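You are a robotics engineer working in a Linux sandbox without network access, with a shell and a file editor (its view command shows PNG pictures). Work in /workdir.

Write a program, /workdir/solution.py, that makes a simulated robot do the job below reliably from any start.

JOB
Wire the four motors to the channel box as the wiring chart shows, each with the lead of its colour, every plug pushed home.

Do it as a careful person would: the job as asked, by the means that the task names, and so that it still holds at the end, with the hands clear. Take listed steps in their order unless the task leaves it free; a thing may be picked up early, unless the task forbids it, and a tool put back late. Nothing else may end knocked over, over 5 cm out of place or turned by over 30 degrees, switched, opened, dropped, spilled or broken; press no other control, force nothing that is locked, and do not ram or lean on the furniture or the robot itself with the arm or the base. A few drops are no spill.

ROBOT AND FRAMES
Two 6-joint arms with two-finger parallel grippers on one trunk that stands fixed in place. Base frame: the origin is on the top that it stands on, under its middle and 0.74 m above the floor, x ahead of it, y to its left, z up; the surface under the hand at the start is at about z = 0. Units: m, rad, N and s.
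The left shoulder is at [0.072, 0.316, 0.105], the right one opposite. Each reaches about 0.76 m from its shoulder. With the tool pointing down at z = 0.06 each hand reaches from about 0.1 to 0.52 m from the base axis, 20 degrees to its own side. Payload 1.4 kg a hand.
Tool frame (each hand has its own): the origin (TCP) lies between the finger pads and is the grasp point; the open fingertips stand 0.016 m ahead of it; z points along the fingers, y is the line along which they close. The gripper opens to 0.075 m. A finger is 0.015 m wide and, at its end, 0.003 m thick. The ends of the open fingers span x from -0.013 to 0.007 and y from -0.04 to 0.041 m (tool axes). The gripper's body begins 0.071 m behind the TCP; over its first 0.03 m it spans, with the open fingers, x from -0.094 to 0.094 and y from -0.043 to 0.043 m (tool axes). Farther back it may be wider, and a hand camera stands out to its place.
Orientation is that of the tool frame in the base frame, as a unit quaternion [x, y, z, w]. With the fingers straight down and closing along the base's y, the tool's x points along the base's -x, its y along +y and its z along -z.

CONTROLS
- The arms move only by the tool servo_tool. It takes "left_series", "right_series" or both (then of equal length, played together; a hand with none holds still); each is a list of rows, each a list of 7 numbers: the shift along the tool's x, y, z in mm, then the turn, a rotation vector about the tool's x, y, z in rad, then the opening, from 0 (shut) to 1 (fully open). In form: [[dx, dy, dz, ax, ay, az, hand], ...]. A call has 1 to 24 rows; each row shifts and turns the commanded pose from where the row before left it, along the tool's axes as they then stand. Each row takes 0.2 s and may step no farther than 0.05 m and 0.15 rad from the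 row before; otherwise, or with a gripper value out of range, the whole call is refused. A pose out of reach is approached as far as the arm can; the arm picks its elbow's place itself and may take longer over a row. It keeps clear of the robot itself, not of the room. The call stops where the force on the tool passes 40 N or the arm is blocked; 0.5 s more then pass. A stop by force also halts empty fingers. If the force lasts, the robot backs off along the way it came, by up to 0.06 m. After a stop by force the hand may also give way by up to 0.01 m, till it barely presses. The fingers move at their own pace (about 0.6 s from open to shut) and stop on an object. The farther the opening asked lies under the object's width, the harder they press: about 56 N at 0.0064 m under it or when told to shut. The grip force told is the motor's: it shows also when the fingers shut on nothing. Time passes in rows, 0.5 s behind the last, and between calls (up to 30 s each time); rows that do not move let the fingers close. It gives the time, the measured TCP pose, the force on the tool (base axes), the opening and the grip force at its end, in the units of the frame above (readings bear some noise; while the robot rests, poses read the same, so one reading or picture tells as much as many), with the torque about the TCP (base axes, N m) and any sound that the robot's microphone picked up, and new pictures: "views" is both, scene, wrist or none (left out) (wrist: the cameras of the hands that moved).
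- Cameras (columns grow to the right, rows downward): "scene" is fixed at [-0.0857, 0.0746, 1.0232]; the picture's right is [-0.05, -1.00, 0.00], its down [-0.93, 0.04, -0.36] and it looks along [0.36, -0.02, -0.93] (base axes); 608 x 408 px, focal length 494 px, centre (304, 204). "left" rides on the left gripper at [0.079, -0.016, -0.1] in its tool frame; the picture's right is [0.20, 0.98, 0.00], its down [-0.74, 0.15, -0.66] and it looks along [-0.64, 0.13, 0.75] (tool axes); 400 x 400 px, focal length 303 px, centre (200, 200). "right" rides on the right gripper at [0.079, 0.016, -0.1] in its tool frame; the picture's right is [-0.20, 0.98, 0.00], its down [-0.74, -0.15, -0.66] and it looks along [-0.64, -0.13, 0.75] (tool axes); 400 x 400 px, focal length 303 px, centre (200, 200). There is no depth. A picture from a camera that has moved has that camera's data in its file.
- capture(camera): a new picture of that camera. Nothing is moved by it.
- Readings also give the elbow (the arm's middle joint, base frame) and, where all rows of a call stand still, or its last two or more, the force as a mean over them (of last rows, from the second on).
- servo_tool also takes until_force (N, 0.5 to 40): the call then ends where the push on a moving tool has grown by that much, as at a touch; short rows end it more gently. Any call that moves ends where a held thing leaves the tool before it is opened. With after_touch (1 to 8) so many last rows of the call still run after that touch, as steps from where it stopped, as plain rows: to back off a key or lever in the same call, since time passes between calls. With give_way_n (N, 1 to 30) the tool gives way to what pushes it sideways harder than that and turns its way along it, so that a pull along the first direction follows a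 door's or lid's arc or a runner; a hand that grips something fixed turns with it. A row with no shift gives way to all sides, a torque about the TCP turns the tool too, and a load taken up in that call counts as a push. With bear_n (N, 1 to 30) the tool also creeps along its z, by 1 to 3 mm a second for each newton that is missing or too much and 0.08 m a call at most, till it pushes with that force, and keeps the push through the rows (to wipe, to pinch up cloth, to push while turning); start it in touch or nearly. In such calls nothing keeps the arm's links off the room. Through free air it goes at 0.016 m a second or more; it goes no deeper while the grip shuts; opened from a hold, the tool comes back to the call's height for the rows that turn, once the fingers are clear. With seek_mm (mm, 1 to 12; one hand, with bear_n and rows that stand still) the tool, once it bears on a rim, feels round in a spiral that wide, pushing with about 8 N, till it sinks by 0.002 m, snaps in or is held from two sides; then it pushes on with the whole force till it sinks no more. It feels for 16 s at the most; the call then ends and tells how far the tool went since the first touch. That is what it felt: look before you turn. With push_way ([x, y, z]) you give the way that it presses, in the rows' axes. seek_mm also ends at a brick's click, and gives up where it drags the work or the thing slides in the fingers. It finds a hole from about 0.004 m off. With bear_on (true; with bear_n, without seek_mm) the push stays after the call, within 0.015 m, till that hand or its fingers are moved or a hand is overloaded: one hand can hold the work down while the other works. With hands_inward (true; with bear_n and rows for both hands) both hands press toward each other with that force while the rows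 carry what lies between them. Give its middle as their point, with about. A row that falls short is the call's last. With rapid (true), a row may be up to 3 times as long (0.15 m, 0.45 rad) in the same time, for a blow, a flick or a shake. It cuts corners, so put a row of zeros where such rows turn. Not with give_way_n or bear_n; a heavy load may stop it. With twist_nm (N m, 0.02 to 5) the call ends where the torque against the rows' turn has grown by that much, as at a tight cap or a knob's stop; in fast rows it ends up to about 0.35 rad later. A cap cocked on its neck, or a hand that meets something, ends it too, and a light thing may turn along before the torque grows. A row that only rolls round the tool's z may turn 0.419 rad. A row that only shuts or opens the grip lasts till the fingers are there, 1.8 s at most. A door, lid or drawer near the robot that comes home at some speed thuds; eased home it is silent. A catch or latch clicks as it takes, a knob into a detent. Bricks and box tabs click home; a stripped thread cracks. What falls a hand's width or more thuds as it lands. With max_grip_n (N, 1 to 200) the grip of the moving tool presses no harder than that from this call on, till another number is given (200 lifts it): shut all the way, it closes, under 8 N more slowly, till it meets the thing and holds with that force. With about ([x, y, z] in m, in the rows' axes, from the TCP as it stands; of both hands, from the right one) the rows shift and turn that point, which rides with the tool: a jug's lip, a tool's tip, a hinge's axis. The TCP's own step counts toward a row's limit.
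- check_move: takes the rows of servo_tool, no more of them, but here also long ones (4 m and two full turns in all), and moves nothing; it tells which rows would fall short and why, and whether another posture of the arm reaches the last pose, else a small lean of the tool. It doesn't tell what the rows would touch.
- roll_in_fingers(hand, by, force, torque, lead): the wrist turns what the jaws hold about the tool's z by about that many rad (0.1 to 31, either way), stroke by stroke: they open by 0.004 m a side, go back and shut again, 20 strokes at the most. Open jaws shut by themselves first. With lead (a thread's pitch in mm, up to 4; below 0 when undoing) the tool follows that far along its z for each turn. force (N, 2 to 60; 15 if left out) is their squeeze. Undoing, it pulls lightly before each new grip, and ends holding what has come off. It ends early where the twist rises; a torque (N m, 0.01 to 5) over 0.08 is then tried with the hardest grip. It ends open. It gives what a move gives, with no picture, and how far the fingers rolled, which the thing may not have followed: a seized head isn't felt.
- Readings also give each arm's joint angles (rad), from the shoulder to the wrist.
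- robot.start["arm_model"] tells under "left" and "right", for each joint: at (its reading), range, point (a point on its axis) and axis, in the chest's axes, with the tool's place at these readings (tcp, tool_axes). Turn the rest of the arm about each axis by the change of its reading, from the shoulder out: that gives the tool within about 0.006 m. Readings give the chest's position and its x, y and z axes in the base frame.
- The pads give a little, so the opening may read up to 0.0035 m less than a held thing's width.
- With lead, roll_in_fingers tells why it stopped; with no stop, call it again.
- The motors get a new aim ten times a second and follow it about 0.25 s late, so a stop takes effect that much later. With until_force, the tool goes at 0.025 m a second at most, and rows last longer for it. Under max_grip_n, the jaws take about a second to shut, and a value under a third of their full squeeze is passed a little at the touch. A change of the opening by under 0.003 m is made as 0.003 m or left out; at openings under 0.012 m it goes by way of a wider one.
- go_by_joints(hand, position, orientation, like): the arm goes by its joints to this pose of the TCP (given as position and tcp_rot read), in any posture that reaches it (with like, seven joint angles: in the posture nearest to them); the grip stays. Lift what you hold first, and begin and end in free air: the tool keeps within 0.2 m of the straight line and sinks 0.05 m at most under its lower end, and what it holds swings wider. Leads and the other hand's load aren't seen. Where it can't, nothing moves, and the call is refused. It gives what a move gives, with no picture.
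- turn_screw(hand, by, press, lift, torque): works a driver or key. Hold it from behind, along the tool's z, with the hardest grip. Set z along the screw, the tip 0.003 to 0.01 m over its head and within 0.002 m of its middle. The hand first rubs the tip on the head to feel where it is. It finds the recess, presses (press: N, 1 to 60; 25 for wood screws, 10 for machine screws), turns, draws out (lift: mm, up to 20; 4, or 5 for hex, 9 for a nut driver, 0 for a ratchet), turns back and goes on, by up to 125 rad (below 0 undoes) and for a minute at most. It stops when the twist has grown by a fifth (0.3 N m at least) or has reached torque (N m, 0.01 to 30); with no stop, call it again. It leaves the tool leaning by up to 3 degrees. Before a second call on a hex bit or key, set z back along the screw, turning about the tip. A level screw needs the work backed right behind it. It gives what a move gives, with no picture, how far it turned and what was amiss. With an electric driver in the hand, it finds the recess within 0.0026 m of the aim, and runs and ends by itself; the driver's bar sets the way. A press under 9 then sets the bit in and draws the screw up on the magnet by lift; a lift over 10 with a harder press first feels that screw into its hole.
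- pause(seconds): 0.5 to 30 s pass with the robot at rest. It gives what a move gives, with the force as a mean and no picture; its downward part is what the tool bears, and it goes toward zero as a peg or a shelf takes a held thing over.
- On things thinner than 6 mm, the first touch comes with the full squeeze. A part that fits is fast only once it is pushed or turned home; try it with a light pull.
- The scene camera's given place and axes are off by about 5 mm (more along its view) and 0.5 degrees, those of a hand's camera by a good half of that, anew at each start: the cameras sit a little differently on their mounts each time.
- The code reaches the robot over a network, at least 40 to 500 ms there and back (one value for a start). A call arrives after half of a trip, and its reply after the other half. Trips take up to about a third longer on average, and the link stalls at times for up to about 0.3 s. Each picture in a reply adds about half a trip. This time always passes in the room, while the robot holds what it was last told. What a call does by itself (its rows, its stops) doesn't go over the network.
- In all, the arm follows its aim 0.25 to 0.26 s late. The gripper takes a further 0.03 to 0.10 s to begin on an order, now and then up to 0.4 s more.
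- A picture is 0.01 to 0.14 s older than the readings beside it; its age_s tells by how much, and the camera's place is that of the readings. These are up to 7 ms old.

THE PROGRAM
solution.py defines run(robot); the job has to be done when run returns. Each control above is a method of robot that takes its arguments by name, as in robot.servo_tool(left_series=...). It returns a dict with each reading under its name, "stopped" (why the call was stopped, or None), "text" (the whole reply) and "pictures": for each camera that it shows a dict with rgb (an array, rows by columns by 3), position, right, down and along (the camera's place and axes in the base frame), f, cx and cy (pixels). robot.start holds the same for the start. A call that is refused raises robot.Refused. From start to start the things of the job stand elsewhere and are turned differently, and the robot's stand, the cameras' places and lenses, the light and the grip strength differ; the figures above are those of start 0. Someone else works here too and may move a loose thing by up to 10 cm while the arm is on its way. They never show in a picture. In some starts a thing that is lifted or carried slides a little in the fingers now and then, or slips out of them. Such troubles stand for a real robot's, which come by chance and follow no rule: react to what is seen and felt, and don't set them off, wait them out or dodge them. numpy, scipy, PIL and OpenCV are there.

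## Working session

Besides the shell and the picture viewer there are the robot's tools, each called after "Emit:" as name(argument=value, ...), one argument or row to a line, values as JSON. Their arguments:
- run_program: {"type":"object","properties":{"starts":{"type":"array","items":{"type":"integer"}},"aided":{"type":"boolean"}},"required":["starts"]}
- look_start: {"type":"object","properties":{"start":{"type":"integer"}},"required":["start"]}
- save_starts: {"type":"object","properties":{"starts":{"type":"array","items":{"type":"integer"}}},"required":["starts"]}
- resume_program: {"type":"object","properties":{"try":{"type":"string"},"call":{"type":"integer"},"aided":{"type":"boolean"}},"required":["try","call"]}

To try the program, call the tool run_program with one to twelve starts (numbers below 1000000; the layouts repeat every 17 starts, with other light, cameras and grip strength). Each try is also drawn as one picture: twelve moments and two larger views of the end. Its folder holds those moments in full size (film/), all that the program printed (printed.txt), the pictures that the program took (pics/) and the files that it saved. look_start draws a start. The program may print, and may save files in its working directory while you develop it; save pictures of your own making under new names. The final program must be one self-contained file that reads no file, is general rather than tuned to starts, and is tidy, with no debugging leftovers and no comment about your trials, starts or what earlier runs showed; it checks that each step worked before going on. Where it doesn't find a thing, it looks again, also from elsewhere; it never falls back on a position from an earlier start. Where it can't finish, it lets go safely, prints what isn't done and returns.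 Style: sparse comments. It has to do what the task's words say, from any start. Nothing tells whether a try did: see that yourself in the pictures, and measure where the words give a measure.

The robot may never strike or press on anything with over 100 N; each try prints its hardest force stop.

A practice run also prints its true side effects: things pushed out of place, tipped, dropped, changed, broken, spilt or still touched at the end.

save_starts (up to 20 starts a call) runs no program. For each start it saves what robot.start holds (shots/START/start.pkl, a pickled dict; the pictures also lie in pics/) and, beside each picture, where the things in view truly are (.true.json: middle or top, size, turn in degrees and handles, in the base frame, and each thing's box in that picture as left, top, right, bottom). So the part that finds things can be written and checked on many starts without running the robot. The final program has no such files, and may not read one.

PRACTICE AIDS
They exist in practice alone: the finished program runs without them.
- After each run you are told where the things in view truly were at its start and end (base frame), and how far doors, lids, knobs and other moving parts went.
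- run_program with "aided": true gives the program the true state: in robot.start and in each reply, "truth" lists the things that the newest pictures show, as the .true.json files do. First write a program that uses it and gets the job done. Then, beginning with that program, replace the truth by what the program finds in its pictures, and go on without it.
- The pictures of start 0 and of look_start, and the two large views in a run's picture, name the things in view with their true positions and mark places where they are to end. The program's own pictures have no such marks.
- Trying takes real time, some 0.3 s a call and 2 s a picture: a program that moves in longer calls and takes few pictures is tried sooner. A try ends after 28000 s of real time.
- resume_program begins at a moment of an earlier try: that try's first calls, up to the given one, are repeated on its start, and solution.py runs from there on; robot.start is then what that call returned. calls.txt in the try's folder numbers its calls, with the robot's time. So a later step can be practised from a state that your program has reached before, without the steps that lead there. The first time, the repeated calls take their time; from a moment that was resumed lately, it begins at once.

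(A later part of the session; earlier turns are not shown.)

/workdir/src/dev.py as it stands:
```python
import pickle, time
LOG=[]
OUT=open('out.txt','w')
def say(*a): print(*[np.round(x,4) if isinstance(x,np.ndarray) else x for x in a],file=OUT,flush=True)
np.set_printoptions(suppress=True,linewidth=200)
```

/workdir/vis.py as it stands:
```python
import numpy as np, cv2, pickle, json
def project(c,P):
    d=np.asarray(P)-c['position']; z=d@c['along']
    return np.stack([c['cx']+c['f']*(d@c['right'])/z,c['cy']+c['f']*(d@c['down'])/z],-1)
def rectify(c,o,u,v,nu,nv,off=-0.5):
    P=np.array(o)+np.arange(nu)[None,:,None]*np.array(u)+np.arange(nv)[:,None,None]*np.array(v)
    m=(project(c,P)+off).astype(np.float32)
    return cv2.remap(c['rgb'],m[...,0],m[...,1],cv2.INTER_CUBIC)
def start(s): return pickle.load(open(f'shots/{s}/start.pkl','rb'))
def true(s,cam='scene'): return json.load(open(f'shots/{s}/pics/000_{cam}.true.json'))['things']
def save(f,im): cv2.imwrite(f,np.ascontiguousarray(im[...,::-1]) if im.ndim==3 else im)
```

Emit:
run_program(
  starts=[17,18,19,20,21,22,23,24,25],
  aided=true,
)

```text
start 17: the program ran to its end; ended at 95 s after 50 calls; force stops 0; side effects: none; picture: runs/015_start17/film.png
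truly, at the start (base frame, m): blue lead middle [0.21, 0.286, 0.01]; blue plug middle [0.198, 0.395, 0.006], turned 18.0 degrees; blue plug middle [0.238, 0.394, 0.006], turned 6.0 degrees; red lead middle [0.278, -0.017, 0.006]; red plug middle [0.26, 0.091, 0.006], turned 23.0 degrees; red plug middle [0.3, 0.091, 0.006], turned 6.0 degrees; green lead middle [0.315, 0.312, 0.01]; green plug middle [0.275, 0.413, 0.006], turned 34.0 degrees; green plug middle [0.314, 0.423, 0.006], turned 21.0 degrees; black lead middle [0.267, -0.091, 0.009]; black plug middle [0.239, 0.016, 0.006], turned 26.0 degrees; black plug middle [0.279, 0.018, 0.006], turned 12.0 degrees; teal club t-shirt middle [0.319, -0.431, 0.032], its own corners (two of the hem, then the upper outer ends) [[0.315, -0.352, 0.001], [0.323, -0.424, 0.001], [0.221, -0.48, 0.001], [0.396, -0.376, 0.001]], the middle of its top edge [0.297, -0.515, 0.005], 20% lying open; motor test rig middle [0.441, 0.091, 0.045], turned -91.0 degrees; wiring chart middle [0.601, 0.108, 0.133], turned -90.0 degrees
truly, at the end (base frame, m): blue lead middle [0.21, 0.286, 0.01]; blue plug middle [0.198, 0.395, 0.006], turned 18.0 degrees; blue plug middle [0.238, 0.394, 0.006], turned 6.0 degrees; red plug middle [0.26, 0.091, 0.006], turned 23.0 degrees; red plug middle [0.3, 0.091, 0.006], turned 6.0 degrees; green lead middle [0.315, 0.312, 0.01]; green plug middle [0.275, 0.413, 0.006], turned 34.0 degrees; green plug middle [0.314, 0.423, 0.006], turned 21.0 degrees; black plug middle [0.239, 0.016, 0.006], turned 26.0 degrees; motor test rig middle [0.441, 0.091, 0.045], turned -91.0 degrees; wiring chart middle [0.601, 0.108, 0.133], turned -90.0 degrees

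start 18: the program ran to its end; ended at 90 s after 49 calls; force stops 0; side effects: none; picture: runs/015_start18/film.png
truly, at the start (base frame, m): blue lead middle [0.217, 0.251, 0.01]; blue plug middle [0.201, 0.36, 0.006], turned 20.0 degrees; blue plug middle [0.241, 0.36, 0.006], turned 8.0 degrees; red lead middle [0.289, -0.161, 0.01]; red plug middle [0.256, -0.057, 0.006], turned 29.0 degrees; red plug middle [0.296, -0.05, 0.006], turned 17.0 degrees; green lead middle [0.282, 0.194, 0.01]; green plug middle [0.269, 0.303, 0.006], turned 19.0 degrees; green plug middle [0.309, 0.302, 0.006], turned 6.0 degrees; black lead middle [0.181, -0.068, 0.01]; black plug middle [0.188, 0.041, 0.006], turned 8.0 degrees; black plug middle [0.227, 0.033, 0.006], turned -4.0 degrees; teal club t-shirt middle [0.319, -0.481, 0.032], its own corners (two of the hem, then the upper outer ends) [[0.315, -0.402, 0.001], [0.323, -0.474, 0.001], [0.221, -0.53, 0.001], [0.396, -0.426, 0.001]], the middle of its top edge [0.297, -0.565, 0.005], 20% lying open; motor test rig middle [0.445, 0.05, 0.045], turned -90.0 degrees; wiring chart middle [0.603, 0.094, 0.133], turned -90.0 degrees
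truly, at the end (base frame, m): blue lead middle [0.217, 0.251, 0.01]; blue plug middle [0.201, 0.36, 0.006], turned 20.0 degrees; blue plug middle [0.241, 0.36, 0.006], turned 8.0 degrees; red lead middle [0.289, -0.161, 0.01]; red plug middle [0.256, -0.057, 0.006], turned 29.0 degrees; red plug middle [0.296, -0.05, 0.006], turned 17.0 degrees; green lead middle [0.282, 0.194, 0.01]; green plug middle [0.269, 0.303, 0.006], turned 19.0 degrees; green plug middle [0.309, 0.302, 0.006], turned 6.0 degrees; motor test rig middle [0.445, 0.05, 0.045], turned -90.0 degrees; wiring chart middle [0.603, 0.094, 0.133], turned -90.0 degrees

start 19: the program ran to its end; ended at 97 s after 50 calls; force stops 0; side effects: none; picture: runs/015_start19/film.png
truly, at the start (base frame, m): blue lead middle [0.205, 0.268, 0.01]; blue plug middle [0.196, 0.378, 0.006], turned 17.0 degrees; blue plug middle [0.236, 0.375, 0.006], turned 4.0 degrees; red lead middle [0.275, -0.039, 0.01]; red plug middle [0.259, 0.07, 0.006], turned 20.0 degrees; red plug middle [0.299, 0.07, 0.006], turned 8.0 degrees; green lead middle [0.313, 0.263, 0.01]; green plug middle [0.287, 0.369, 0.006], turned 25.0 degrees; green plug middle [0.327, 0.373, 0.006], turned 13.0 degrees; black lead middle [0.226, -0.112, 0.01]; black plug middle [0.194, -0.007, 0.006], turned 29.0 degrees; black plug middle [0.233, -0.001, 0.006], turned 16.0 degrees; teal club t-shirt middle [0.319, -0.431, 0.032], its own corners (two of the hem, then the upper outer ends) [[0.315, -0.352, 0.001], [0.323, -0.424, 0.001], [0.221, -0.48, 0.001], [0.396, -0.376, 0.001]], the middle of its top edge [0.297, -0.515, 0.005], 20% lying open; motor test rig middle [0.437, 0.104, 0.045], turned -91.0 degrees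; wiring chart middle [0.606, 0.058, 0.133], turned -89.0 degrees
truly, at the end (base frame, m): blue lead middle [0.205, 0.268, 0.01]; blue plug middle [0.196, 0.378, 0.006], turned 17.0 degrees; blue plug middle [0.236, 0.375, 0.006], turned 4.0 degrees; red lead middle [0.275, -0.039, 0.01]; red plug middle [0.259, 0.07, 0.006], turned 20.0 degrees; red plug middle [0.299, 0.07, 0.006], turned 8.0 degrees; green lead middle [0.313, 0.263, 0.01]; green plug middle [0.287, 0.369, 0.006], turned 25.0 degrees; green plug middle [0.327, 0.373, 0.006], turned 13.0 degrees; black lead middle [0.226, -0.112, 0.01]; black plug middle [0.194, -0.007, 0.006], turned 29.0 degrees; motor test rig middle [0.437, 0.104, 0.045], turned -91.0 degrees; wiring chart middle [0.606, 0.058, 0.133], turned -89.0 degrees

start 20: the program ran to its end; ended at 114 s after 48 calls; force stops 0; side effects: none; picture: runs/015_start20/film.png
truly, at the start (base frame, m): blue lead middle [0.217, 0.401, 0.01]; red lead middle [0.275, 0.061, 0.01]; red plug middle [0.259, 0.17, 0.006], turned 20.0 degrees; red plug middle [0.299, 0.17, 0.006], turned 8.0 degrees; green lead middle [0.318, 0.347, 0.01]; green plug middle [0.294, 0.453, 0.006], turned 25.0 degrees; green plug middle [0.333, 0.457, 0.006], turned 13.0 degrees; black lead middle [0.196, -0.028, 0.01]; black plug middle [0.18, 0.08, 0.006], turned 20.0 degrees; black plug middle [0.22, 0.08, 0.006], turned 8.0 degrees; teal club t-shirt middle [0.319, -0.331, 0.032], its own corners (two of the hem, then the upper outer ends) [[0.315, -0.252, 0.001], [0.323, -0.324, 0.001], [0.221, -0.38, 0.001], [0.396, -0.276, 0.001]], the middle of its top edge [0.297, -0.415, 0.005], 20% lying open; motor test rig middle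 [0.445, 0.2, 0.045], turned -90.0 degrees; wiring chart middle [0.6, 0.2, 0.133], turned -90.0 degrees
truly, at the end (base frame, m): blue lead middle [0.217, 0.401, 0.01]; red lead middle [0.275, 0.061, 0.01]; red plug middle [0.259, 0.17, 0.006], turned 20.0 degrees; red plug middle [0.299, 0.17, 0.006], turned 8.0 degrees; green lead middle [0.318, 0.347, 0.01]; green plug middle [0.294, 0.453, 0.006], turned 25.0 degrees; green plug middle [0.333, 0.457, 0.006], turned 13.0 degrees; black lead middle [0.196, -0.028, 0.01]; black plug middle [0.18, 0.08, 0.006], turned 20.0 degrees; black plug middle [0.22, 0.08, 0.006], turned 8.0 degrees; motor test rig middle [0.445, 0.2, 0.045], turned -90.0 degrees; wiring chart middle [0.6, 0.2, 0.133], turned -90.0 degrees; teal club t-shirt middle [0.319, -0.331, 0.032], its own corners (two of the hem, then the upper outer ends) [[0.315, -0.252, 0.001], [0.323, -0.324, 0.001], [0.221, -0.38, 0.001], [0.396, -0.276, 0.001]], the middle of its top edge [0.297, -0.415, 0.005], 20% lying open

start 21: the program ran to its end; ended at 98 s after 50 calls; force stops 0; side effects: none; picture: runs/015_start21/film.png
truly, at the start (base frame, m): blue lead middle [0.217, 0.401, 0.01]; blue plug middle [0.202, 0.51, 0.006], turned 20.0 degrees; blue plug middle [0.241, 0.51, 0.006], turned 8.0 degrees; red lead middle [0.32, 0.003, 0.006]; red plug middle [0.248, 0.086, 0.008], turned 34.0 degrees; red plug middle [0.279, 0.105, 0.006], turned -21.0 degrees; green lead middle [0.294, 0.376, 0.01]; green plug middle [0.283, 0.485, 0.006], turned 17.0 degrees; green plug middle [0.323, 0.483, 0.006], turned 5.0 degrees; black lead middle [0.285, 0.076, 0.005]; black plug middle [0.245, 0.179, 0.006], turned -76.0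 degrees; black plug middle [0.284, 0.187, 0.006], turned -9.0 degrees; teal club t-shirt middle [0.319, -0.331, 0.032], its own corners (two of the hem, then the upper outer ends) [[0.315, -0.252, 0.001], [0.323, -0.324, 0.001], [0.221, -0.38, 0.001], [0.396, -0.276, 0.001]], the middle of its top edge [0.297, -0.415, 0.005], 20% lying open; motor test rig middle [0.445, 0.2, 0.045], turned -90.0 degrees; wiring chart middle [0.6, 0.2, 0.133], turned -90.0 degrees
truly, at the end (base frame, m): blue plug middle [0.202, 0.51, 0.006], turned 20.0 degrees; blue plug middle [0.241, 0.51, 0.006], turned 8.0 degrees; red lead middle [0.32, 0.003, 0.006]; red plug middle [0.248, 0.086, 0.008], turned 34.0 degrees; red plug middle [0.279, 0.105, 0.006], turned -21.0 degrees; green lead middle [0.294, 0.376, 0.01]; black lead middle [0.285, 0.076, 0.005]; black plug middle [0.245, 0.179, 0.006], turned -76.0 degrees; black plug middle [0.284, 0.187, 0.006], turned -9.0 degrees; motor test rig middle [0.445, 0.2, 0.045], turned -90.0 degrees; wiring chart middle [0.6, 0.2, 0.133], turned -90.0 degrees; teal club t-shirt middle [0.319, -0.331, 0.032], its own corners (two of the hem, then the upper outer ends) [[0.315, -0.252, 0.001], [0.323, -0.324, 0.001], [0.221, -0.38, 0.001], [0.396, -0.276, 0.001]], the middle of its top edge [0.297, -0.415, 0.005], 20% lying open

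start 22: the program ran to its end; ended at 102 s after 50 calls; force stops 0; side effects: none; picture: runs/015_start22/film.png
truly, at the start (base frame, m): blue lead middle [0.159, 0.289, 0.01]; blue plug middle [0.148, 0.398, 0.006], turned 18.0 degrees; red lead middle [0.228, -0.039, 0.005]; red plug middle [0.209, 0.07, 0.006], turned 20.0 degrees; red plug middle [0.249, 0.07, 0.006], turned 9.0 degrees; green lead middle [0.283, 0.279, 0.01]; black lead middle [0.199, -0.123, 0.009]; black plug middle [0.136, -0.033, 0.006], turned 46.0 degrees; black plug middle [0.173, -0.016, 0.006], turned 50.0 degrees; motor test rig middle [0.388, 0.134, 0.045], turned -89.0 degrees; wiring chart middle [0.55, 0.142, 0.133], turned -90.0 degrees; teal club t-shirt middle [0.269, -0.431, 0.032], its own corners (two of the hem, then the upper outer ends) [[0.265, -0.352, 0.001], [0.273, -0.424, 0.001], [0.171, -0.48, 0.001], [0.346, -0.376, 0.001]], the middle of its top edge [0.247, -0.515, 0.005], 20% lying open
truly, at the end (base frame, m): blue lead middle [0.159, 0.289, 0.01]; blue plug middle [0.188, 0.396, 0.006], turned 5.0 degrees; red lead middle [0.228, -0.039, 0.005]; red plug middle [0.209, 0.07, 0.006], turned 20.0 degrees; red plug middle [0.249, 0.07, 0.006], turned 9.0 degrees; green lead middle [0.283, 0.279, 0.01]; green plug middle [0.246, 0.382, 0.006], turned 32.0 degrees; green plug middle [0.285, 0.39, 0.006], turned 19.0 degrees; black lead middle [0.199, -0.123, 0.009]; black plug middle [0.136, -0.033, 0.006], turned 46.0 degrees; motor test rig middle [0.388, 0.134, 0.045], turned -89.0 degrees; wiring chart middle [0.55, 0.142, 0.133], turned -90.0 degrees

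start 23: the program ran to its end; ended at 110 s after 50 calls; force stops 0; side effects: none; picture: runs/015_start23/film.png
truly, at the start (base frame, m): blue lead middle [0.172, 0.254, 0.01]; blue plug middle [0.209, 0.358, 0.006], turned -8.0 degrees; blue plug middle [0.244, 0.339, 0.006], turned -18.0 degrees; red lead middle [0.275, -0.039, 0.01]; red plug middle [0.259, 0.07, 0.006], turned 20.0 degrees; red plug middle [0.299, 0.07, 0.006], turned 8.0 degrees; green lead middle [0.299, 0.308, 0.01]; green plug middle [0.271, 0.414, 0.006], turned 27.0 degrees; green plug middle [0.31, 0.419, 0.006], turned 14.0 degrees; black lead middle [0.207, -0.031, 0.01]; black plug middle [0.184, 0.076, 0.006], turned 24.0 degrees; black plug middle [0.224, 0.079, 0.006], turned 12.0 degrees; teal club t-shirt middle [0.319, -0.431, 0.032], its own corners (two of the hem, then the upper outer ends) [[0.315, -0.352, 0.001], [0.323, -0.424, 0.001], [0.221, -0.48, 0.001], [0.396, -0.376, 0.001]], the middle of its top edge [0.297, -0.515, 0.005], 20% lying open; motor test rig middle [0.439, 0.133, 0.045], turned -91.0 degrees; wiring chart middle [0.6, 0.1, 0.133], turned -90.0 degrees
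truly, at the end (base frame, m): blue lead middle [0.172, 0.254, 0.01]; blue plug middle [0.209, 0.358, 0.006], turned -8.0 degrees; blue plug middle [0.244, 0.339, 0.006], turned -18.0 degrees; red lead middle [0.275, -0.039, 0.01]; red plug middle [0.259, 0.07, 0.006], turned 20.0 degrees; red plug middle [0.299, 0.07, 0.006], turned 8.0 degrees; green lead middle [0.299, 0.308, 0.01]; green plug middle [0.271, 0.414, 0.006], turned 27.0 degrees; green plug middle [0.31, 0.419, 0.006], turned 14.0 degrees; black lead middle [0.207, -0.031, 0.01]; black plug middle [0.184, 0.076, 0.006], turned 24.0 degrees; black plug middle [0.224, 0.079, 0.006], turned 12.0 degrees; motor test rig middle [0.439, 0.133, 0.045], turned -91.0 degrees; wiring chart middle [0.6, 0.1, 0.133], turned -90.0 degrees

start 24: the program ran to its end; ended at 94 s after 50 calls; force stops 0; side effects: none; picture: runs/015_start24/film.png
truly, at the start (base frame, m): blue lead middle [0.226, 0.173, 0.01]; blue plug middle [0.197, 0.279, 0.006], turned 28.0 degrees; blue plug middle [0.236, 0.284, 0.006], turned 15.0 degrees; red lead middle [0.275, -0.139, 0.01]; red plug middle [0.259, -0.03, 0.006], turned 20.0 degrees; red plug middle [0.299, -0.03, 0.006], turned 8.0 degrees; green lead middle [0.304, 0.077, 0.01]; green plug middle [0.283, 0.184, 0.006], turned 23.0 degrees; green plug middle [0.322, 0.186, 0.006], turned 11.0 degrees; black lead middle [0.219, -0.145, 0.01]; black plug middle [0.183, -0.041, 0.006], turned 31.0 degrees; black plug middle [0.223, -0.034, 0.006], turned 18.0 degrees; teal club t-shirt middle [0.319, -0.531, 0.032], its own corners (two of the hem, then the upper outer ends) [[0.315, -0.452, 0.001], [0.323, -0.524, 0.001], [0.221, -0.58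, 0.001], [0.396, -0.476, 0.001]], the middle of its top edge [0.297, -0.615, 0.005], 20% lying open; motor test rig middle [0.445, 0.0, 0.045], turned -90.0 degrees; wiring chart middle [0.6, 0.0, 0.133], turned -90.0 degrees
truly, at the end (base frame, m): blue lead middle [0.226, 0.173, 0.01]; blue plug middle [0.197, 0.279, 0.006], turned 28.0 degrees; blue plug middle [0.236, 0.284, 0.006], turned 15.0 degrees; red lead middle [0.275, -0.139, 0.01]; green lead middle [0.304, 0.077, 0.01]; green plug middle [0.283, 0.184, 0.006], turned 23.0 degrees; green plug middle [0.322, 0.186, 0.006], turned 11.0 degrees; black lead middle [0.219, -0.145, 0.01]; black plug middle [0.183, -0.041, 0.006], turned 31.0 degrees; black plug middle [0.223, -0.034, 0.006], turned 18.0 degrees; motor test rig middle [0.445, 0.0, 0.045], turned -90.0 degrees; wiring chart middle [0.6, 0.0, 0.133], turned -90.0 degrees

start 25: the program crashed; ended at 0 s after 0 calls; force stops 0; side effects: none; picture: runs/015_start25/film.png
truly, at the start (base frame, m): blue lead middle [0.217, 0.401, 0.01]; blue plug middle [0.202, 0.51, 0.006], turned 20.0 degrees; blue plug middle [0.241, 0.51, 0.006], turned 8.0 degrees; red lead middle [0.274, -0.007, 0.01]; red plug middle [0.254, 0.101, 0.006], turned 23.0 degrees; red plug middle [0.294, 0.102, 0.006], turned 10.0 degrees; green lead middle [0.331, 0.401, 0.01]; green plug middle [0.287, 0.501, 0.006], turned 36.0 degrees; green plug middle [0.325, 0.511, 0.006], turned 23.0 degrees; black lead middle [0.249, 0.081, 0.009]; black plug middle [0.198, 0.179, 0.006], turned 39.0 degrees; black plug middle [0.236, 0.191, 0.006], turned 26.0 degrees; teal club t-shirt middle [0.319, -0.331, 0.032], its own corners (two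 of the hem, then the upper outer ends) [[0.315, -0.252, 0.001], [0.323, -0.324, 0.001], [0.221, -0.38, 0.001], [0.396, -0.276, 0.001]], the middle of its top edge [0.297, -0.415, 0.005], 20% lying open
truly, at the end (base frame, m): blue lead middle [0.217, 0.401, 0.01]; blue plug middle [0.202, 0.51, 0.006], turned 20.0 degrees; blue plug middle [0.241, 0.51, 0.006], turned 8.0 degrees; red lead middle [0.274, -0.007, 0.01]; red plug middle [0.254, 0.101, 0.006], turned 23.0 degrees; red plug middle [0.294, 0.102, 0.006], turned 10.0 degrees; green lead middle [0.331, 0.401, 0.01]; green plug middle [0.287, 0.501, 0.006], turned 36.0 degrees; green plug middle [0.325, 0.511, 0.006], turned 23.0 degrees; black lead middle [0.249, 0.081, 0.009]; black plug middle [0.198, 0.179, 0.006], turned 39.0 degrees; black plug middle [0.236, 0.191, 0.006], turned 26.0 degrees; teal club t-shirt middle [0.319, -0.331, 0.032], its own corners (two of the hem, then the upper outer ends) [[0.315, -0.252, 0.001], [0.323, -0.324, 0.001], [0.221, -0.38, 0.001], [0.396, -0.276, 0.001]], the middle of its top edge [0.297, -0.415, 0.005], 20% lying open
Traceback (most recent call last):
  File "solution.py", line 231, in run
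    x0,y0,_=tr('motor test rig')[0]['centre']; xc,yc,_=tr('wiring chart')[0]['centre']; dx=x0-0.44
            ~~~~~~~~~~~~~~~~~~~~^^^
IndexError: list index out of range
```

```bash
cd /workdir; ls runs; cat runs/015*/out.txt | head -40; du -sh runs
```

```text
002_start1
003_start7
004_start7
005_start7
006_start12
006_start7
007_start7
008_start7
009_start7
010_start7
011_start7
012_start7
013_start7
014_start7
015_start17
015_start18
015_start19
015_start20
015_start21
015_start22
015_start23
015_start24
015_start25
skip left hover [0.283 0.169 0.056] 101.1038334366361 a pose is out of reach
skip left hover [0.197 0.264 0.056] 105.30084557245 a pose is out of reach
379M	runs
```

```bash
cd /workdir && sed -i "s/    x0,y0,_=tr('motor test rig')\[0\]\['centre'\]; xc,yc,_=tr('wiring chart')\[0\]\['centre'\]/    x0,y0,_=(tr('motor test rig') or [{'centre':[0.44,0.2,0]}])[0]['centre']; xc,yc,_=(tr('wiring chart') or [{'centre':[0.6,y0,0]}])[0]['centre']/" e13.py && cat src/a_head.py src/b_arm.py src/dev.py e13.py > solution.py; df -h . | tail -1; du -sh runs/015_start17/*
```

```text
/dev/vda        252G  1.9G   80G   3% /
4.0K	runs/015_start17/calls.txt
2.8M	runs/015_start17/film
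1.3M	runs/015_start17/film.png
13M	runs/015_start17/log.pkl
0	runs/015_start17/out.txt
6.6M	runs/015_start17/pics
0	runs/015_start17/printed.txt
12K	runs/015_start17/solution.py
```

Emit:
run_program(
  starts=[25,26,27,28,29,30,31,32,33],
  aided=true,
)

```text
start 25: the program ran to its end; ended at 101 s after 50 calls; force stops 0; side effects: none; picture: runs/016_start25/film.png
truly, at the start (base frame, m): blue lead middle [0.217, 0.401, 0.01]; blue plug middle [0.202, 0.51, 0.006], turned 20.0 degrees; blue plug middle [0.241, 0.51, 0.006], turned 8.0 degrees; red lead middle [0.274, -0.007, 0.01]; red plug middle [0.254, 0.101, 0.006], turned 23.0 degrees; red plug middle [0.294, 0.102, 0.006], turned 10.0 degrees; green lead middle [0.331, 0.401, 0.01]; green plug middle [0.287, 0.501, 0.006], turned 36.0 degrees; green plug middle [0.325, 0.511, 0.006], turned 23.0 degrees; black lead middle [0.249, 0.081, 0.009]; black plug middle [0.198, 0.179, 0.006], turned 39.0 degrees; black plug middle [0.236, 0.191, 0.006], turned 26.0 degrees; teal club t-shirt middle [0.319, -0.331, 0.032], its own corners (two of the hem, then the upper outer ends) [[0.315, -0.252, 0.001], [0.323, -0.324, 0.001], [0.221, -0.38, 0.001], [0.396, -0.276, 0.001]], the middle of its top edge [0.297, -0.415, 0.005], 20% lying open
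truly, at the end (base frame, m): blue lead middle [0.217, 0.401, 0.01]; blue plug middle [0.202, 0.51, 0.006], turned 20.0 degrees; blue plug middle [0.241, 0.51, 0.006], turned 8.0 degrees; red lead middle [0.274, -0.007, 0.01]; red plug middle [0.254, 0.101, 0.006], turned 23.0 degrees; red plug middle [0.294, 0.102, 0.006], turned 10.0 degrees; green lead middle [0.331, 0.401, 0.01]; green plug middle [0.287, 0.501, 0.006], turned 36.0 degrees; green plug middle [0.325, 0.511, 0.006], turned 23.0 degrees; black lead middle [0.249, 0.081, 0.009]; black plug middle [0.198, 0.179, 0.006], turned 39.0 degrees; black plug middle [0.236, 0.191, 0.006], turned 26.0 degrees; motor test rig middle [0.434, 0.226, 0.045], turned -90.0 degrees; wiring chart middle [0.604, 0.173, 0.133], turned -89.0 degrees; teal club t-shirt middle [0.319, -0.331, 0.032], its own corners (two of the hem, then the upper outer ends) [[0.315, -0.252, 0.001], [0.323, -0.324, 0.001], [0.221, -0.38, 0.001], [0.396, -0.276, 0.001]], the middle of its top edge [0.297, -0.415, 0.005], 20% lying open

start 26: the program ran to its end; ended at 96 s after 49 calls; force stops 0; side effects: none; picture: runs/016_start26/film.png
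truly, at the start (base frame, m): blue lead middle [0.219, 0.201, 0.009]; blue plug middle [0.202, 0.31, 0.006], turned 21.0 degrees; blue plug middle [0.242, 0.31, 0.006], turned 13.0 degrees; red lead middle [0.275, -0.139, 0.01]; red plug middle [0.259, -0.03, 0.006], turned 20.0 degrees; red plug middle [0.299, -0.03, 0.006], turned 8.0 degrees; green lead middle [0.253, 0.192, 0.004]; green plug middle [0.291, 0.296, 0.006], turned -59.0 degrees; green plug middle [0.326, 0.277, 0.006], turned -23.0 degrees; black lead middle [0.132, -0.113, 0.01]; black plug middle [0.181, -0.015, 0.006], turned -15.0 degrees; black plug middle [0.214, -0.038, 0.006], turned -28.0 degrees; teal club t-shirt middle [0.319, -0.531, 0.032], its own corners (two of the hem, then the upper outer ends) [[0.315, -0.452, 0.001], [0.323, -0.524, 0.001], [0.221, -0.58, 0.001], [0.396, -0.476, 0.001]], the middle of its top edge [0.297, -0.615, 0.005], 20% lying open; motor test rig middle [0.441, 0.038, 0.045], turned -90.0 degrees; wiring chart middle [0.605, -0.021, 0.133], turned -90.0 degrees
truly, at the end (base frame, m): blue lead middle [0.219, 0.201, 0.009]; blue plug middle [0.202, 0.31, 0.006], turned 21.0 degrees; blue plug middle [0.242, 0.31, 0.006], turned 13.0 degrees; green lead middle [0.253, 0.192, 0.004]; green plug middle [0.291, 0.296, 0.006], turned -59.0 degrees; green plug middle [0.326, 0.277, 0.006], turned -23.0 degrees; black lead middle [0.132, -0.113, 0.01]; black plug middle [0.181, -0.015, 0.006], turned -15.0 degrees; black plug middle [0.214, -0.038, 0.006], turned -28.0 degrees; motor test rig middle [0.441, 0.038, 0.045], turned -90.0 degrees; wiring chart middle [0.605, -0.021, 0.133], turned -90.0 degrees

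start 27: the program ran to its end; ended at 90 s after 50 calls; force stops 0; side effects: none; picture: runs/016_start27/film.png
truly, at the start (base frame, m): blue lead middle [0.225, 0.346, 0.01]; blue plug middle [0.197, 0.452, 0.006], turned 27.0 degrees; blue plug middle [0.236, 0.457, 0.006], turned 15.0 degrees; red lead middle [0.273, 0.012, 0.01]; red plug middle [0.259, 0.12, 0.006], turned 19.0 degrees; red plug middle [0.299, 0.12, 0.006], turned 9.0 degrees; green lead middle [0.308, 0.296, 0.01]; green plug middle [0.296, 0.405, 0.006], turned 18.0 degrees; green plug middle [0.336, 0.403, 0.006], turned 5.0 degrees; black lead middle [0.269, -0.068, 0.01]; black plug middle [0.238, 0.038, 0.006], turned 29.0 degrees; black plug middle [0.278, 0.043, 0.006], turned 0.0 degrees; motor test rig middle [0.439, 0.174, 0.045], turned -91.0 degrees; teal club t-shirt middle [0.319, -0.381, 0.032], its own corners (two of the hem, then the upper outer ends) [[0.315, -0.302, 0.001], [0.323, -0.374, 0.001], [0.221, -0.43, 0.001], [0.396, -0.326, 0.001]], the middle of its top edge [0.297, -0.465, 0.005], 20% lying open; wiring chart middle [0.608, 0.184, 0.133], turned -87.0 degrees
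truly, at the end (base frame, m): blue lead middle [0.225, 0.346, 0.01]; blue plug middle [0.197, 0.452, 0.006], turned 27.0 degrees; blue plug middle [0.236, 0.457, 0.006], turned 15.0 degrees; red lead middle [0.273, 0.012, 0.01]; green lead middle [0.308, 0.296, 0.01]; green plug middle [0.296, 0.405, 0.006], turned 18.0 degrees; green plug middle [0.336, 0.403, 0.006], turned 5.0 degrees; black lead middle [0.269, -0.068, 0.01]; black plug middle [0.278, 0.043, 0.006], turned 0.0 degrees; motor test rig middle [0.439, 0.174, 0.045], turned -91.0 degrees; wiring chart middle [0.608, 0.184, 0.133], turned -87.0 degrees

start 28: the program ran to its end; ended at 107 s after 50 calls; force stops 0; side effects: none; picture: runs/016_start28/film.png
truly, at the start (base frame, m): blue lead middle [0.217, 0.351, 0.01]; blue plug middle [0.201, 0.46, 0.006], turned 20.0 degrees; blue plug middle [0.241, 0.46, 0.006], turned 8.0 degrees; red lead middle [0.286, -0.038, 0.01]; red plug middle [0.261, 0.069, 0.006], turned 25.0 degrees; red plug middle [0.3, 0.072, 0.006], turned 13.0 degrees; green lead middle [0.281, 0.36, 0.01]; green plug middle [0.284, 0.47, 0.006], turned 10.0 degrees; green plug middle [0.324, 0.463, 0.006], turned -2.0 degrees; black lead middle [0.207, -0.015, 0.01]; black plug middle [0.188, 0.093, 0.006], turned 22.0 degrees; black plug middle [0.228, 0.094, 0.006], turned 9.0 degrees; teal club t-shirt middle [0.319, -0.381, 0.032], its own corners (two of the hem, then the upper outer ends) [[0.315, -0.302, 0.001], [0.323, -0.374, 0.001], [0.221, -0.43, 0.001], [0.396, -0.326, 0.001]], the middle of its top edge [0.297, -0.465, 0.005], 20% lying open; motor test rig middle [0.434, 0.134, 0.045], turned -91.0 degrees
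truly, at the end (base frame, m): blue lead middle [0.217, 0.351, 0.01]; blue plug middle [0.201, 0.46, 0.006], turned 20.0 degrees; blue plug middle [0.241, 0.46, 0.006], turned 8.0 degrees; red lead middle [0.286, -0.038, 0.01]; red plug middle [0.261, 0.069, 0.006], turned 25.0 degrees; red plug middle [0.3, 0.072, 0.006], turned 13.0 degrees; green lead middle [0.281, 0.36, 0.01]; green plug middle [0.284, 0.47, 0.006], turned 10.0 degrees; green plug middle [0.324, 0.463, 0.006], turned -2.0 degrees; black lead middle [0.207, -0.015, 0.01]; black plug middle [0.188, 0.093, 0.006], turned 22.0 degrees; black plug middle [0.228, 0.094, 0.006], turned 9.0 degrees; motor test rig middle [0.434, 0.134, 0.045], turned -91.0 degrees; wiring chart middle [0.595, 0.232, 0.133], turned -90.0 degrees; teal club t-shirt middle [0.319, -0.381, 0.032], its own corners (two of the hem, then the upper outer ends) [[0.315, -0.302, 0.001], [0.323, -0.374, 0.001], [0.221, -0.43, 0.001], [0.396, -0.326, 0.001]], the middle of its top edge [0.297, -0.465, 0.005], 20% lying open

start 29: the program ran to its end; ended at 106 s after 49 calls; force stops 0; side effects: none; picture: runs/016_start29/film.png
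truly, at the start (base frame, m): blue lead middle [0.215, 0.259, 0.01]; blue plug middle [0.2, 0.367, 0.006], turned 20.0 degrees; blue plug middle [0.24, 0.367, 0.006], turned 8.0 degrees; red lead middle [0.303, -0.124, 0.01]; red plug middle [0.254, -0.027, 0.006], turned 39.0 degrees; red plug middle [0.292, -0.014, 0.006], turned 27.0 degrees; green lead middle [0.292, 0.307, 0.01]; green plug middle [0.276, 0.415, 0.006], turned 20.0 degrees; green plug middle [0.316, 0.415, 0.006], turned 8.0 degrees; black lead middle [0.24, -0.028, 0.01]; black plug middle [0.243, 0.081, 0.006], turned 10.0 degrees; black plug middle [0.282, 0.074, 0.006], turned -3.0 degrees; teal club t-shirt middle [0.319, -0.431, 0.032], its own corners (two of the hem, then the upper outer ends) [[0.315, -0.352, 0.001], [0.323, -0.424, 0.001], [0.221, -0.48, 0.001], [0.396, -0.376, 0.001]], the middle of its top edge [0.297, -0.515, 0.005], 20% lying open; motor test rig middle [0.445, 0.1, 0.045], turned -90.0 degrees; wiring chart middle [0.605, 0.101, 0.133], turned -91.0 degrees
truly, at the end (base frame, m): blue lead middle [0.215, 0.259, 0.01]; blue plug middle [0.2, 0.367, 0.006], turned 20.0 degrees; blue plug middle [0.24, 0.367, 0.006], turned 8.0 degrees; red lead middle [0.303, -0.124, 0.01]; red plug middle [0.254, -0.027, 0.006], turned 39.0 degrees; red plug middle [0.292, -0.014, 0.006], turned 27.0 degrees; green lead middle [0.292, 0.307, 0.01]; green plug middle [0.276, 0.415, 0.006], turned 20.0 degrees; green plug middle [0.316, 0.415, 0.006], turned 8.0 degrees; black lead middle [0.24, -0.028, 0.01]; black plug middle [0.243, 0.081, 0.006], turned 10.0 degrees; black plug middle [0.282, 0.074, 0.006], turned -3.0 degrees; motor test rig middle [0.445, 0.1, 0.045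], turned -90.0 degrees; wiring chart middle [0.605, 0.101, 0.133], turned -91.0 degrees

start 30: the program ran to its end; ended at 93 s after 49 calls; force stops 0; side effects: none; picture: runs/016_start30/film.png
truly, at the start (base frame, m): blue lead middle [0.209, 0.293, 0.01]; blue plug middle [0.196, 0.402, 0.006], turned 19.0 degrees; blue plug middle [0.235, 0.401, 0.006], turned 7.0 degrees; red lead middle [0.275, -0.039, 0.01]; red plug middle [0.259, 0.07, 0.006], turned 20.0 degrees; red plug middle [0.299, 0.07, 0.006], turned 8.0 degrees; green lead middle [0.292, 0.286, 0.01]; green plug middle [0.266, 0.392, 0.006], turned 25.0 degrees; green plug middle [0.306, 0.396, 0.006], turned 13.0 degrees; black lead middle [0.182, -0.07, 0.01]; black plug middle [0.183, 0.04, 0.006], turned 11.0 degrees; black plug middle [0.223, 0.034, 0.006], turned -1.0 degrees; teal club t-shirt middle [0.319, -0.431, 0.032], its own corners (two of the hem, then the upper outer ends) [[0.315, -0.352, 0.001], [0.323, -0.424, 0.001], [0.221, -0.48, 0.001], [0.396, -0.376, 0.001]], the middle of its top edge [0.297, -0.515, 0.005], 20% lying open; motor test rig middle [0.445, 0.1, 0.045], turned -90.0 degrees; wiring chart middle [0.607, 0.119, 0.133], turned -90.0 degrees
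truly, at the end (base frame, m): blue lead middle [0.209, 0.293, 0.01]; blue plug middle [0.196, 0.402, 0.006], turned 19.0 degrees; blue plug middle [0.235, 0.401, 0.006], turned 7.0 degrees; red lead middle [0.275, -0.039, 0.01]; green lead middle [0.292, 0.286, 0.01]; green plug middle [0.266, 0.392, 0.006], turned 25.0 degrees; green plug middle [0.306, 0.396, 0.006], turned 13.0 degrees; black lead middle [0.182, -0.07, 0.01]; black plug middle [0.183, 0.04, 0.006], turned 11.0 degrees; motor test rig middle [0.445, 0.1, 0.045], turned -90.0 degrees; wiring chart middle [0.607, 0.119, 0.133], turned -90.0 degrees

start 31: the program ran to its end; ended at 97 s after 50 calls; force stops 0; side effects: none; picture: runs/016_start31/film.png
truly, at the start (base frame, m): red lead middle [0.278, -0.039, 0.005]; red plug middle [0.259, 0.07, 0.006], turned 19.0 degrees; red plug middle [0.299, 0.07, 0.006], turned 7.0 degrees; green lead middle [0.289, 0.24, 0.01]; green plug middle [0.314, 0.348, 0.006], turned 7.0 degrees; black lead middle [0.256, -0.123, 0.01]; black plug middle [0.186, -0.038, 0.006], turned 51.0 degrees; black plug middle [0.221, -0.018, 0.006], turned 53.0 degrees; teal club t-shirt middle [0.319, -0.431, 0.032], its own corners (two of the hem, then the upper outer ends) [[0.315, -0.352, 0.001], [0.323, -0.424, 0.001], [0.221, -0.48, 0.001], [0.396, -0.376, 0.001]], the middle of its top edge [0.297, -0.515, 0.005], 20% lying open; motor test rig middle [0.442, 0.053, 0.045], turned -91.0 degrees; wiring chart middle [0.6, 0.1, 0.133], turned -90.0 degrees
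truly, at the end (base frame, m): blue lead middle [0.212, 0.291, 0.01]; blue plug middle [0.196, 0.399, 0.006], turned 20.0 degrees; blue plug middle [0.236, 0.399, 0.006], turned 8.0 degrees; red lead middle [0.278, -0.039, 0.005]; red plug middle [0.259, 0.07, 0.006], turned 19.0 degrees; red plug middle [0.299, 0.07, 0.006], turned 7.0 degrees; green lead middle [0.289, 0.24, 0.01]; green plug middle [0.274, 0.348, 0.006], turned 20.0 degrees; green plug middle [0.314, 0.348, 0.006], turned 7.0 degrees; black lead middle [0.256, -0.123, 0.01]; black plug middle [0.186, -0.038, 0.006], turned 51.0 degrees; black plug middle [0.221, -0.018, 0.006], turned 53.0 degrees; motor test rig middle [0.442, 0.053, 0.045], turned -91.0 degrees; wiring chart middle [0.6, 0.1, 0.133], turned -90.0 degrees

start 32: the program ran to its end; ended at 100 s after 50 calls; force stops 0; side effects: none; picture: runs/016_start32/film.png
truly, at the start (base frame, m): blue lead middle [0.167, 0.251, 0.01]; blue plug middle [0.191, 0.36, 0.006], turned 8.0 degrees; red lead middle [0.225, -0.089, 0.01]; red plug middle [0.209, 0.02, 0.006], turned 20.0 degrees; red plug middle [0.249, 0.02, 0.006], turned 8.0 degrees; green lead middle [0.26, 0.214, 0.01]; green plug middle [0.239, 0.321, 0.006], turned 23.0 degrees; green plug middle [0.279, 0.323, 0.006], turned 10.0 degrees; black lead middle [0.15, -0.103, 0.01]; black plug middle [0.139, 0.006, 0.006], turned 18.0 degrees; black plug middle [0.179, 0.004, 0.006], turned 5.0 degrees; motor test rig middle [0.386, 0.064, 0.045], turned -89.0 degrees; teal club t-shirt middle [0.269, -0.481, 0.032], its own corners (two of the hem, then the upper outer ends) [[0.265, -0.402, 0.001], [0.273, -0.474, 0.001], [0.171, -0.53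, 0.001], [0.346, -0.426, 0.001]], the middle of its top edge [0.247, -0.565, 0.005], 20% lying open; wiring chart middle [0.557, 0.027, 0.133], turned -92.0 degrees
truly, at the end (base frame, m): blue lead middle [0.167, 0.251, 0.01]; blue plug middle [0.152, 0.36, 0.006], turned 20.0 degrees; blue plug middle [0.191, 0.36, 0.006], turned 8.0 degrees; green lead middle [0.26, 0.214, 0.01]; green plug middle [0.239, 0.321, 0.006], turned 23.0 degrees; green plug middle [0.279, 0.323, 0.006], turned 10.0 degrees; black lead middle [0.15, -0.103, 0.01]; black plug middle [0.139, 0.006, 0.006], turned 18.0 degrees; black plug middle [0.179, 0.004, 0.006], turned 5.0 degrees; motor test rig middle [0.386, 0.064, 0.045], turned -89.0 degrees; wiring chart middle [0.557, 0.027, 0.133], turned -92.0 degrees

start 33: the program ran to its end; ended at 114 s after 49 calls; force stops 0; side effects: none; picture: runs/016_start33/film.png
truly, at the start (base frame, m): blue lead middle [0.217, 0.351, 0.01]; blue plug middle [0.202, 0.46, 0.006], turned 20.0 degrees; blue plug middle [0.241, 0.46, 0.006], turned 8.0 degrees; red lead middle [0.275, 0.011, 0.01]; red plug middle [0.259, 0.12, 0.006], turned 20.0 degrees; red plug middle [0.299, 0.12, 0.006], turned 8.0 degrees; green lead middle [0.33, 0.33, 0.01]; green plug middle [0.3, 0.435, 0.006], turned 28.0 degrees; green plug middle [0.34, 0.441, 0.006], turned 16.0 degrees; black lead middle [0.155, 0.004, 0.01]; black plug middle [0.182, 0.11, 0.006], turned -2.0 degrees; black plug middle [0.219, 0.095, 0.006], turned -15.0 degrees; teal club t-shirt middle [0.319, -0.381, 0.032], its own corners (two of the hem, then the upper outer ends) [[0.315, -0.302, 0.001], [0.323, -0.374, 0.001], [0.221, -0.43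, 0.001], [0.396, -0.326, 0.001]], the middle of its top edge [0.297, -0.465, 0.005], 20% lying open; motor test rig middle [0.435, 0.146, 0.045], turned -90.0 degrees
truly, at the end (base frame, m): blue lead middle [0.217, 0.351, 0.01]; blue plug middle [0.202, 0.46, 0.006], turned 20.0 degrees; blue plug middle [0.241, 0.46, 0.006], turned 8.0 degrees; red lead middle [0.275, 0.011, 0.01]; red plug middle [0.259, 0.12, 0.006], turned 20.0 degrees; red plug middle [0.299, 0.12, 0.006], turned 8.0 degrees; green lead middle [0.33, 0.33, 0.01]; green plug middle [0.3, 0.435, 0.006], turned 28.0 degrees; green plug middle [0.34, 0.441, 0.006], turned 16.0 degrees; black lead middle [0.155, 0.004, 0.01]; black plug middle [0.182, 0.11, 0.006], turned -2.0 degrees; black plug middle [0.219, 0.095, 0.006], turned -15.0 degrees; motor test rig middle [0.435, 0.146, 0.045], turned -90.0 degrees; wiring chart middle [0.599, 0.156, 0.133], turned -89.0 degrees; teal club t-shirt middle [0.319, -0.381, 0.032], its own corners (two of the hem, then the upper outer ends) [[0.315, -0.302, 0.001], [0.323, -0.374, 0.001], [0.221, -0.43, 0.001], [0.396, -0.326, 0.001]], the middle of its top edge [0.297, -0.465, 0.005], 20% lying open
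```

```bash
cd /workdir && cat > ds.py <<'EOF'
import pickle,glob,cv2,numpy as np
from vis import save
RUNS={s:('runs/015_start%d'%s if s<25 else 'runs/016_start%d'%s) for s in range(17,34)}
def load(s): return pickle.load(open(RUNS[s]+'/log.pkl','rb'))
def grid(ims,cols):
    ims=list(ims)+[np.zeros_like(ims[0])]*(-len(ims)%cols)
    return np.vstack([np.hstack(ims[i:i+cols]) for i in range(0,len(ims),cols)])
def label(im,t):
    im=np.ascontiguousarray(im).copy(); cv2.putText(im,str(t),(3,13),0,0.45,(255,255,0)); return im
EOF
python - <<'EOF'
from ds import *
L=load(21)
save('v/a.png',grid([label(cv2.resize(o['pictures'][o['hand']]['rgb'][::-1,::-1],(320,320)),(i,o['tag'],o['hand'])) for i,o in enumerate(L) if 'hand' in o],6))
EOF
```

```text
(no output)
```

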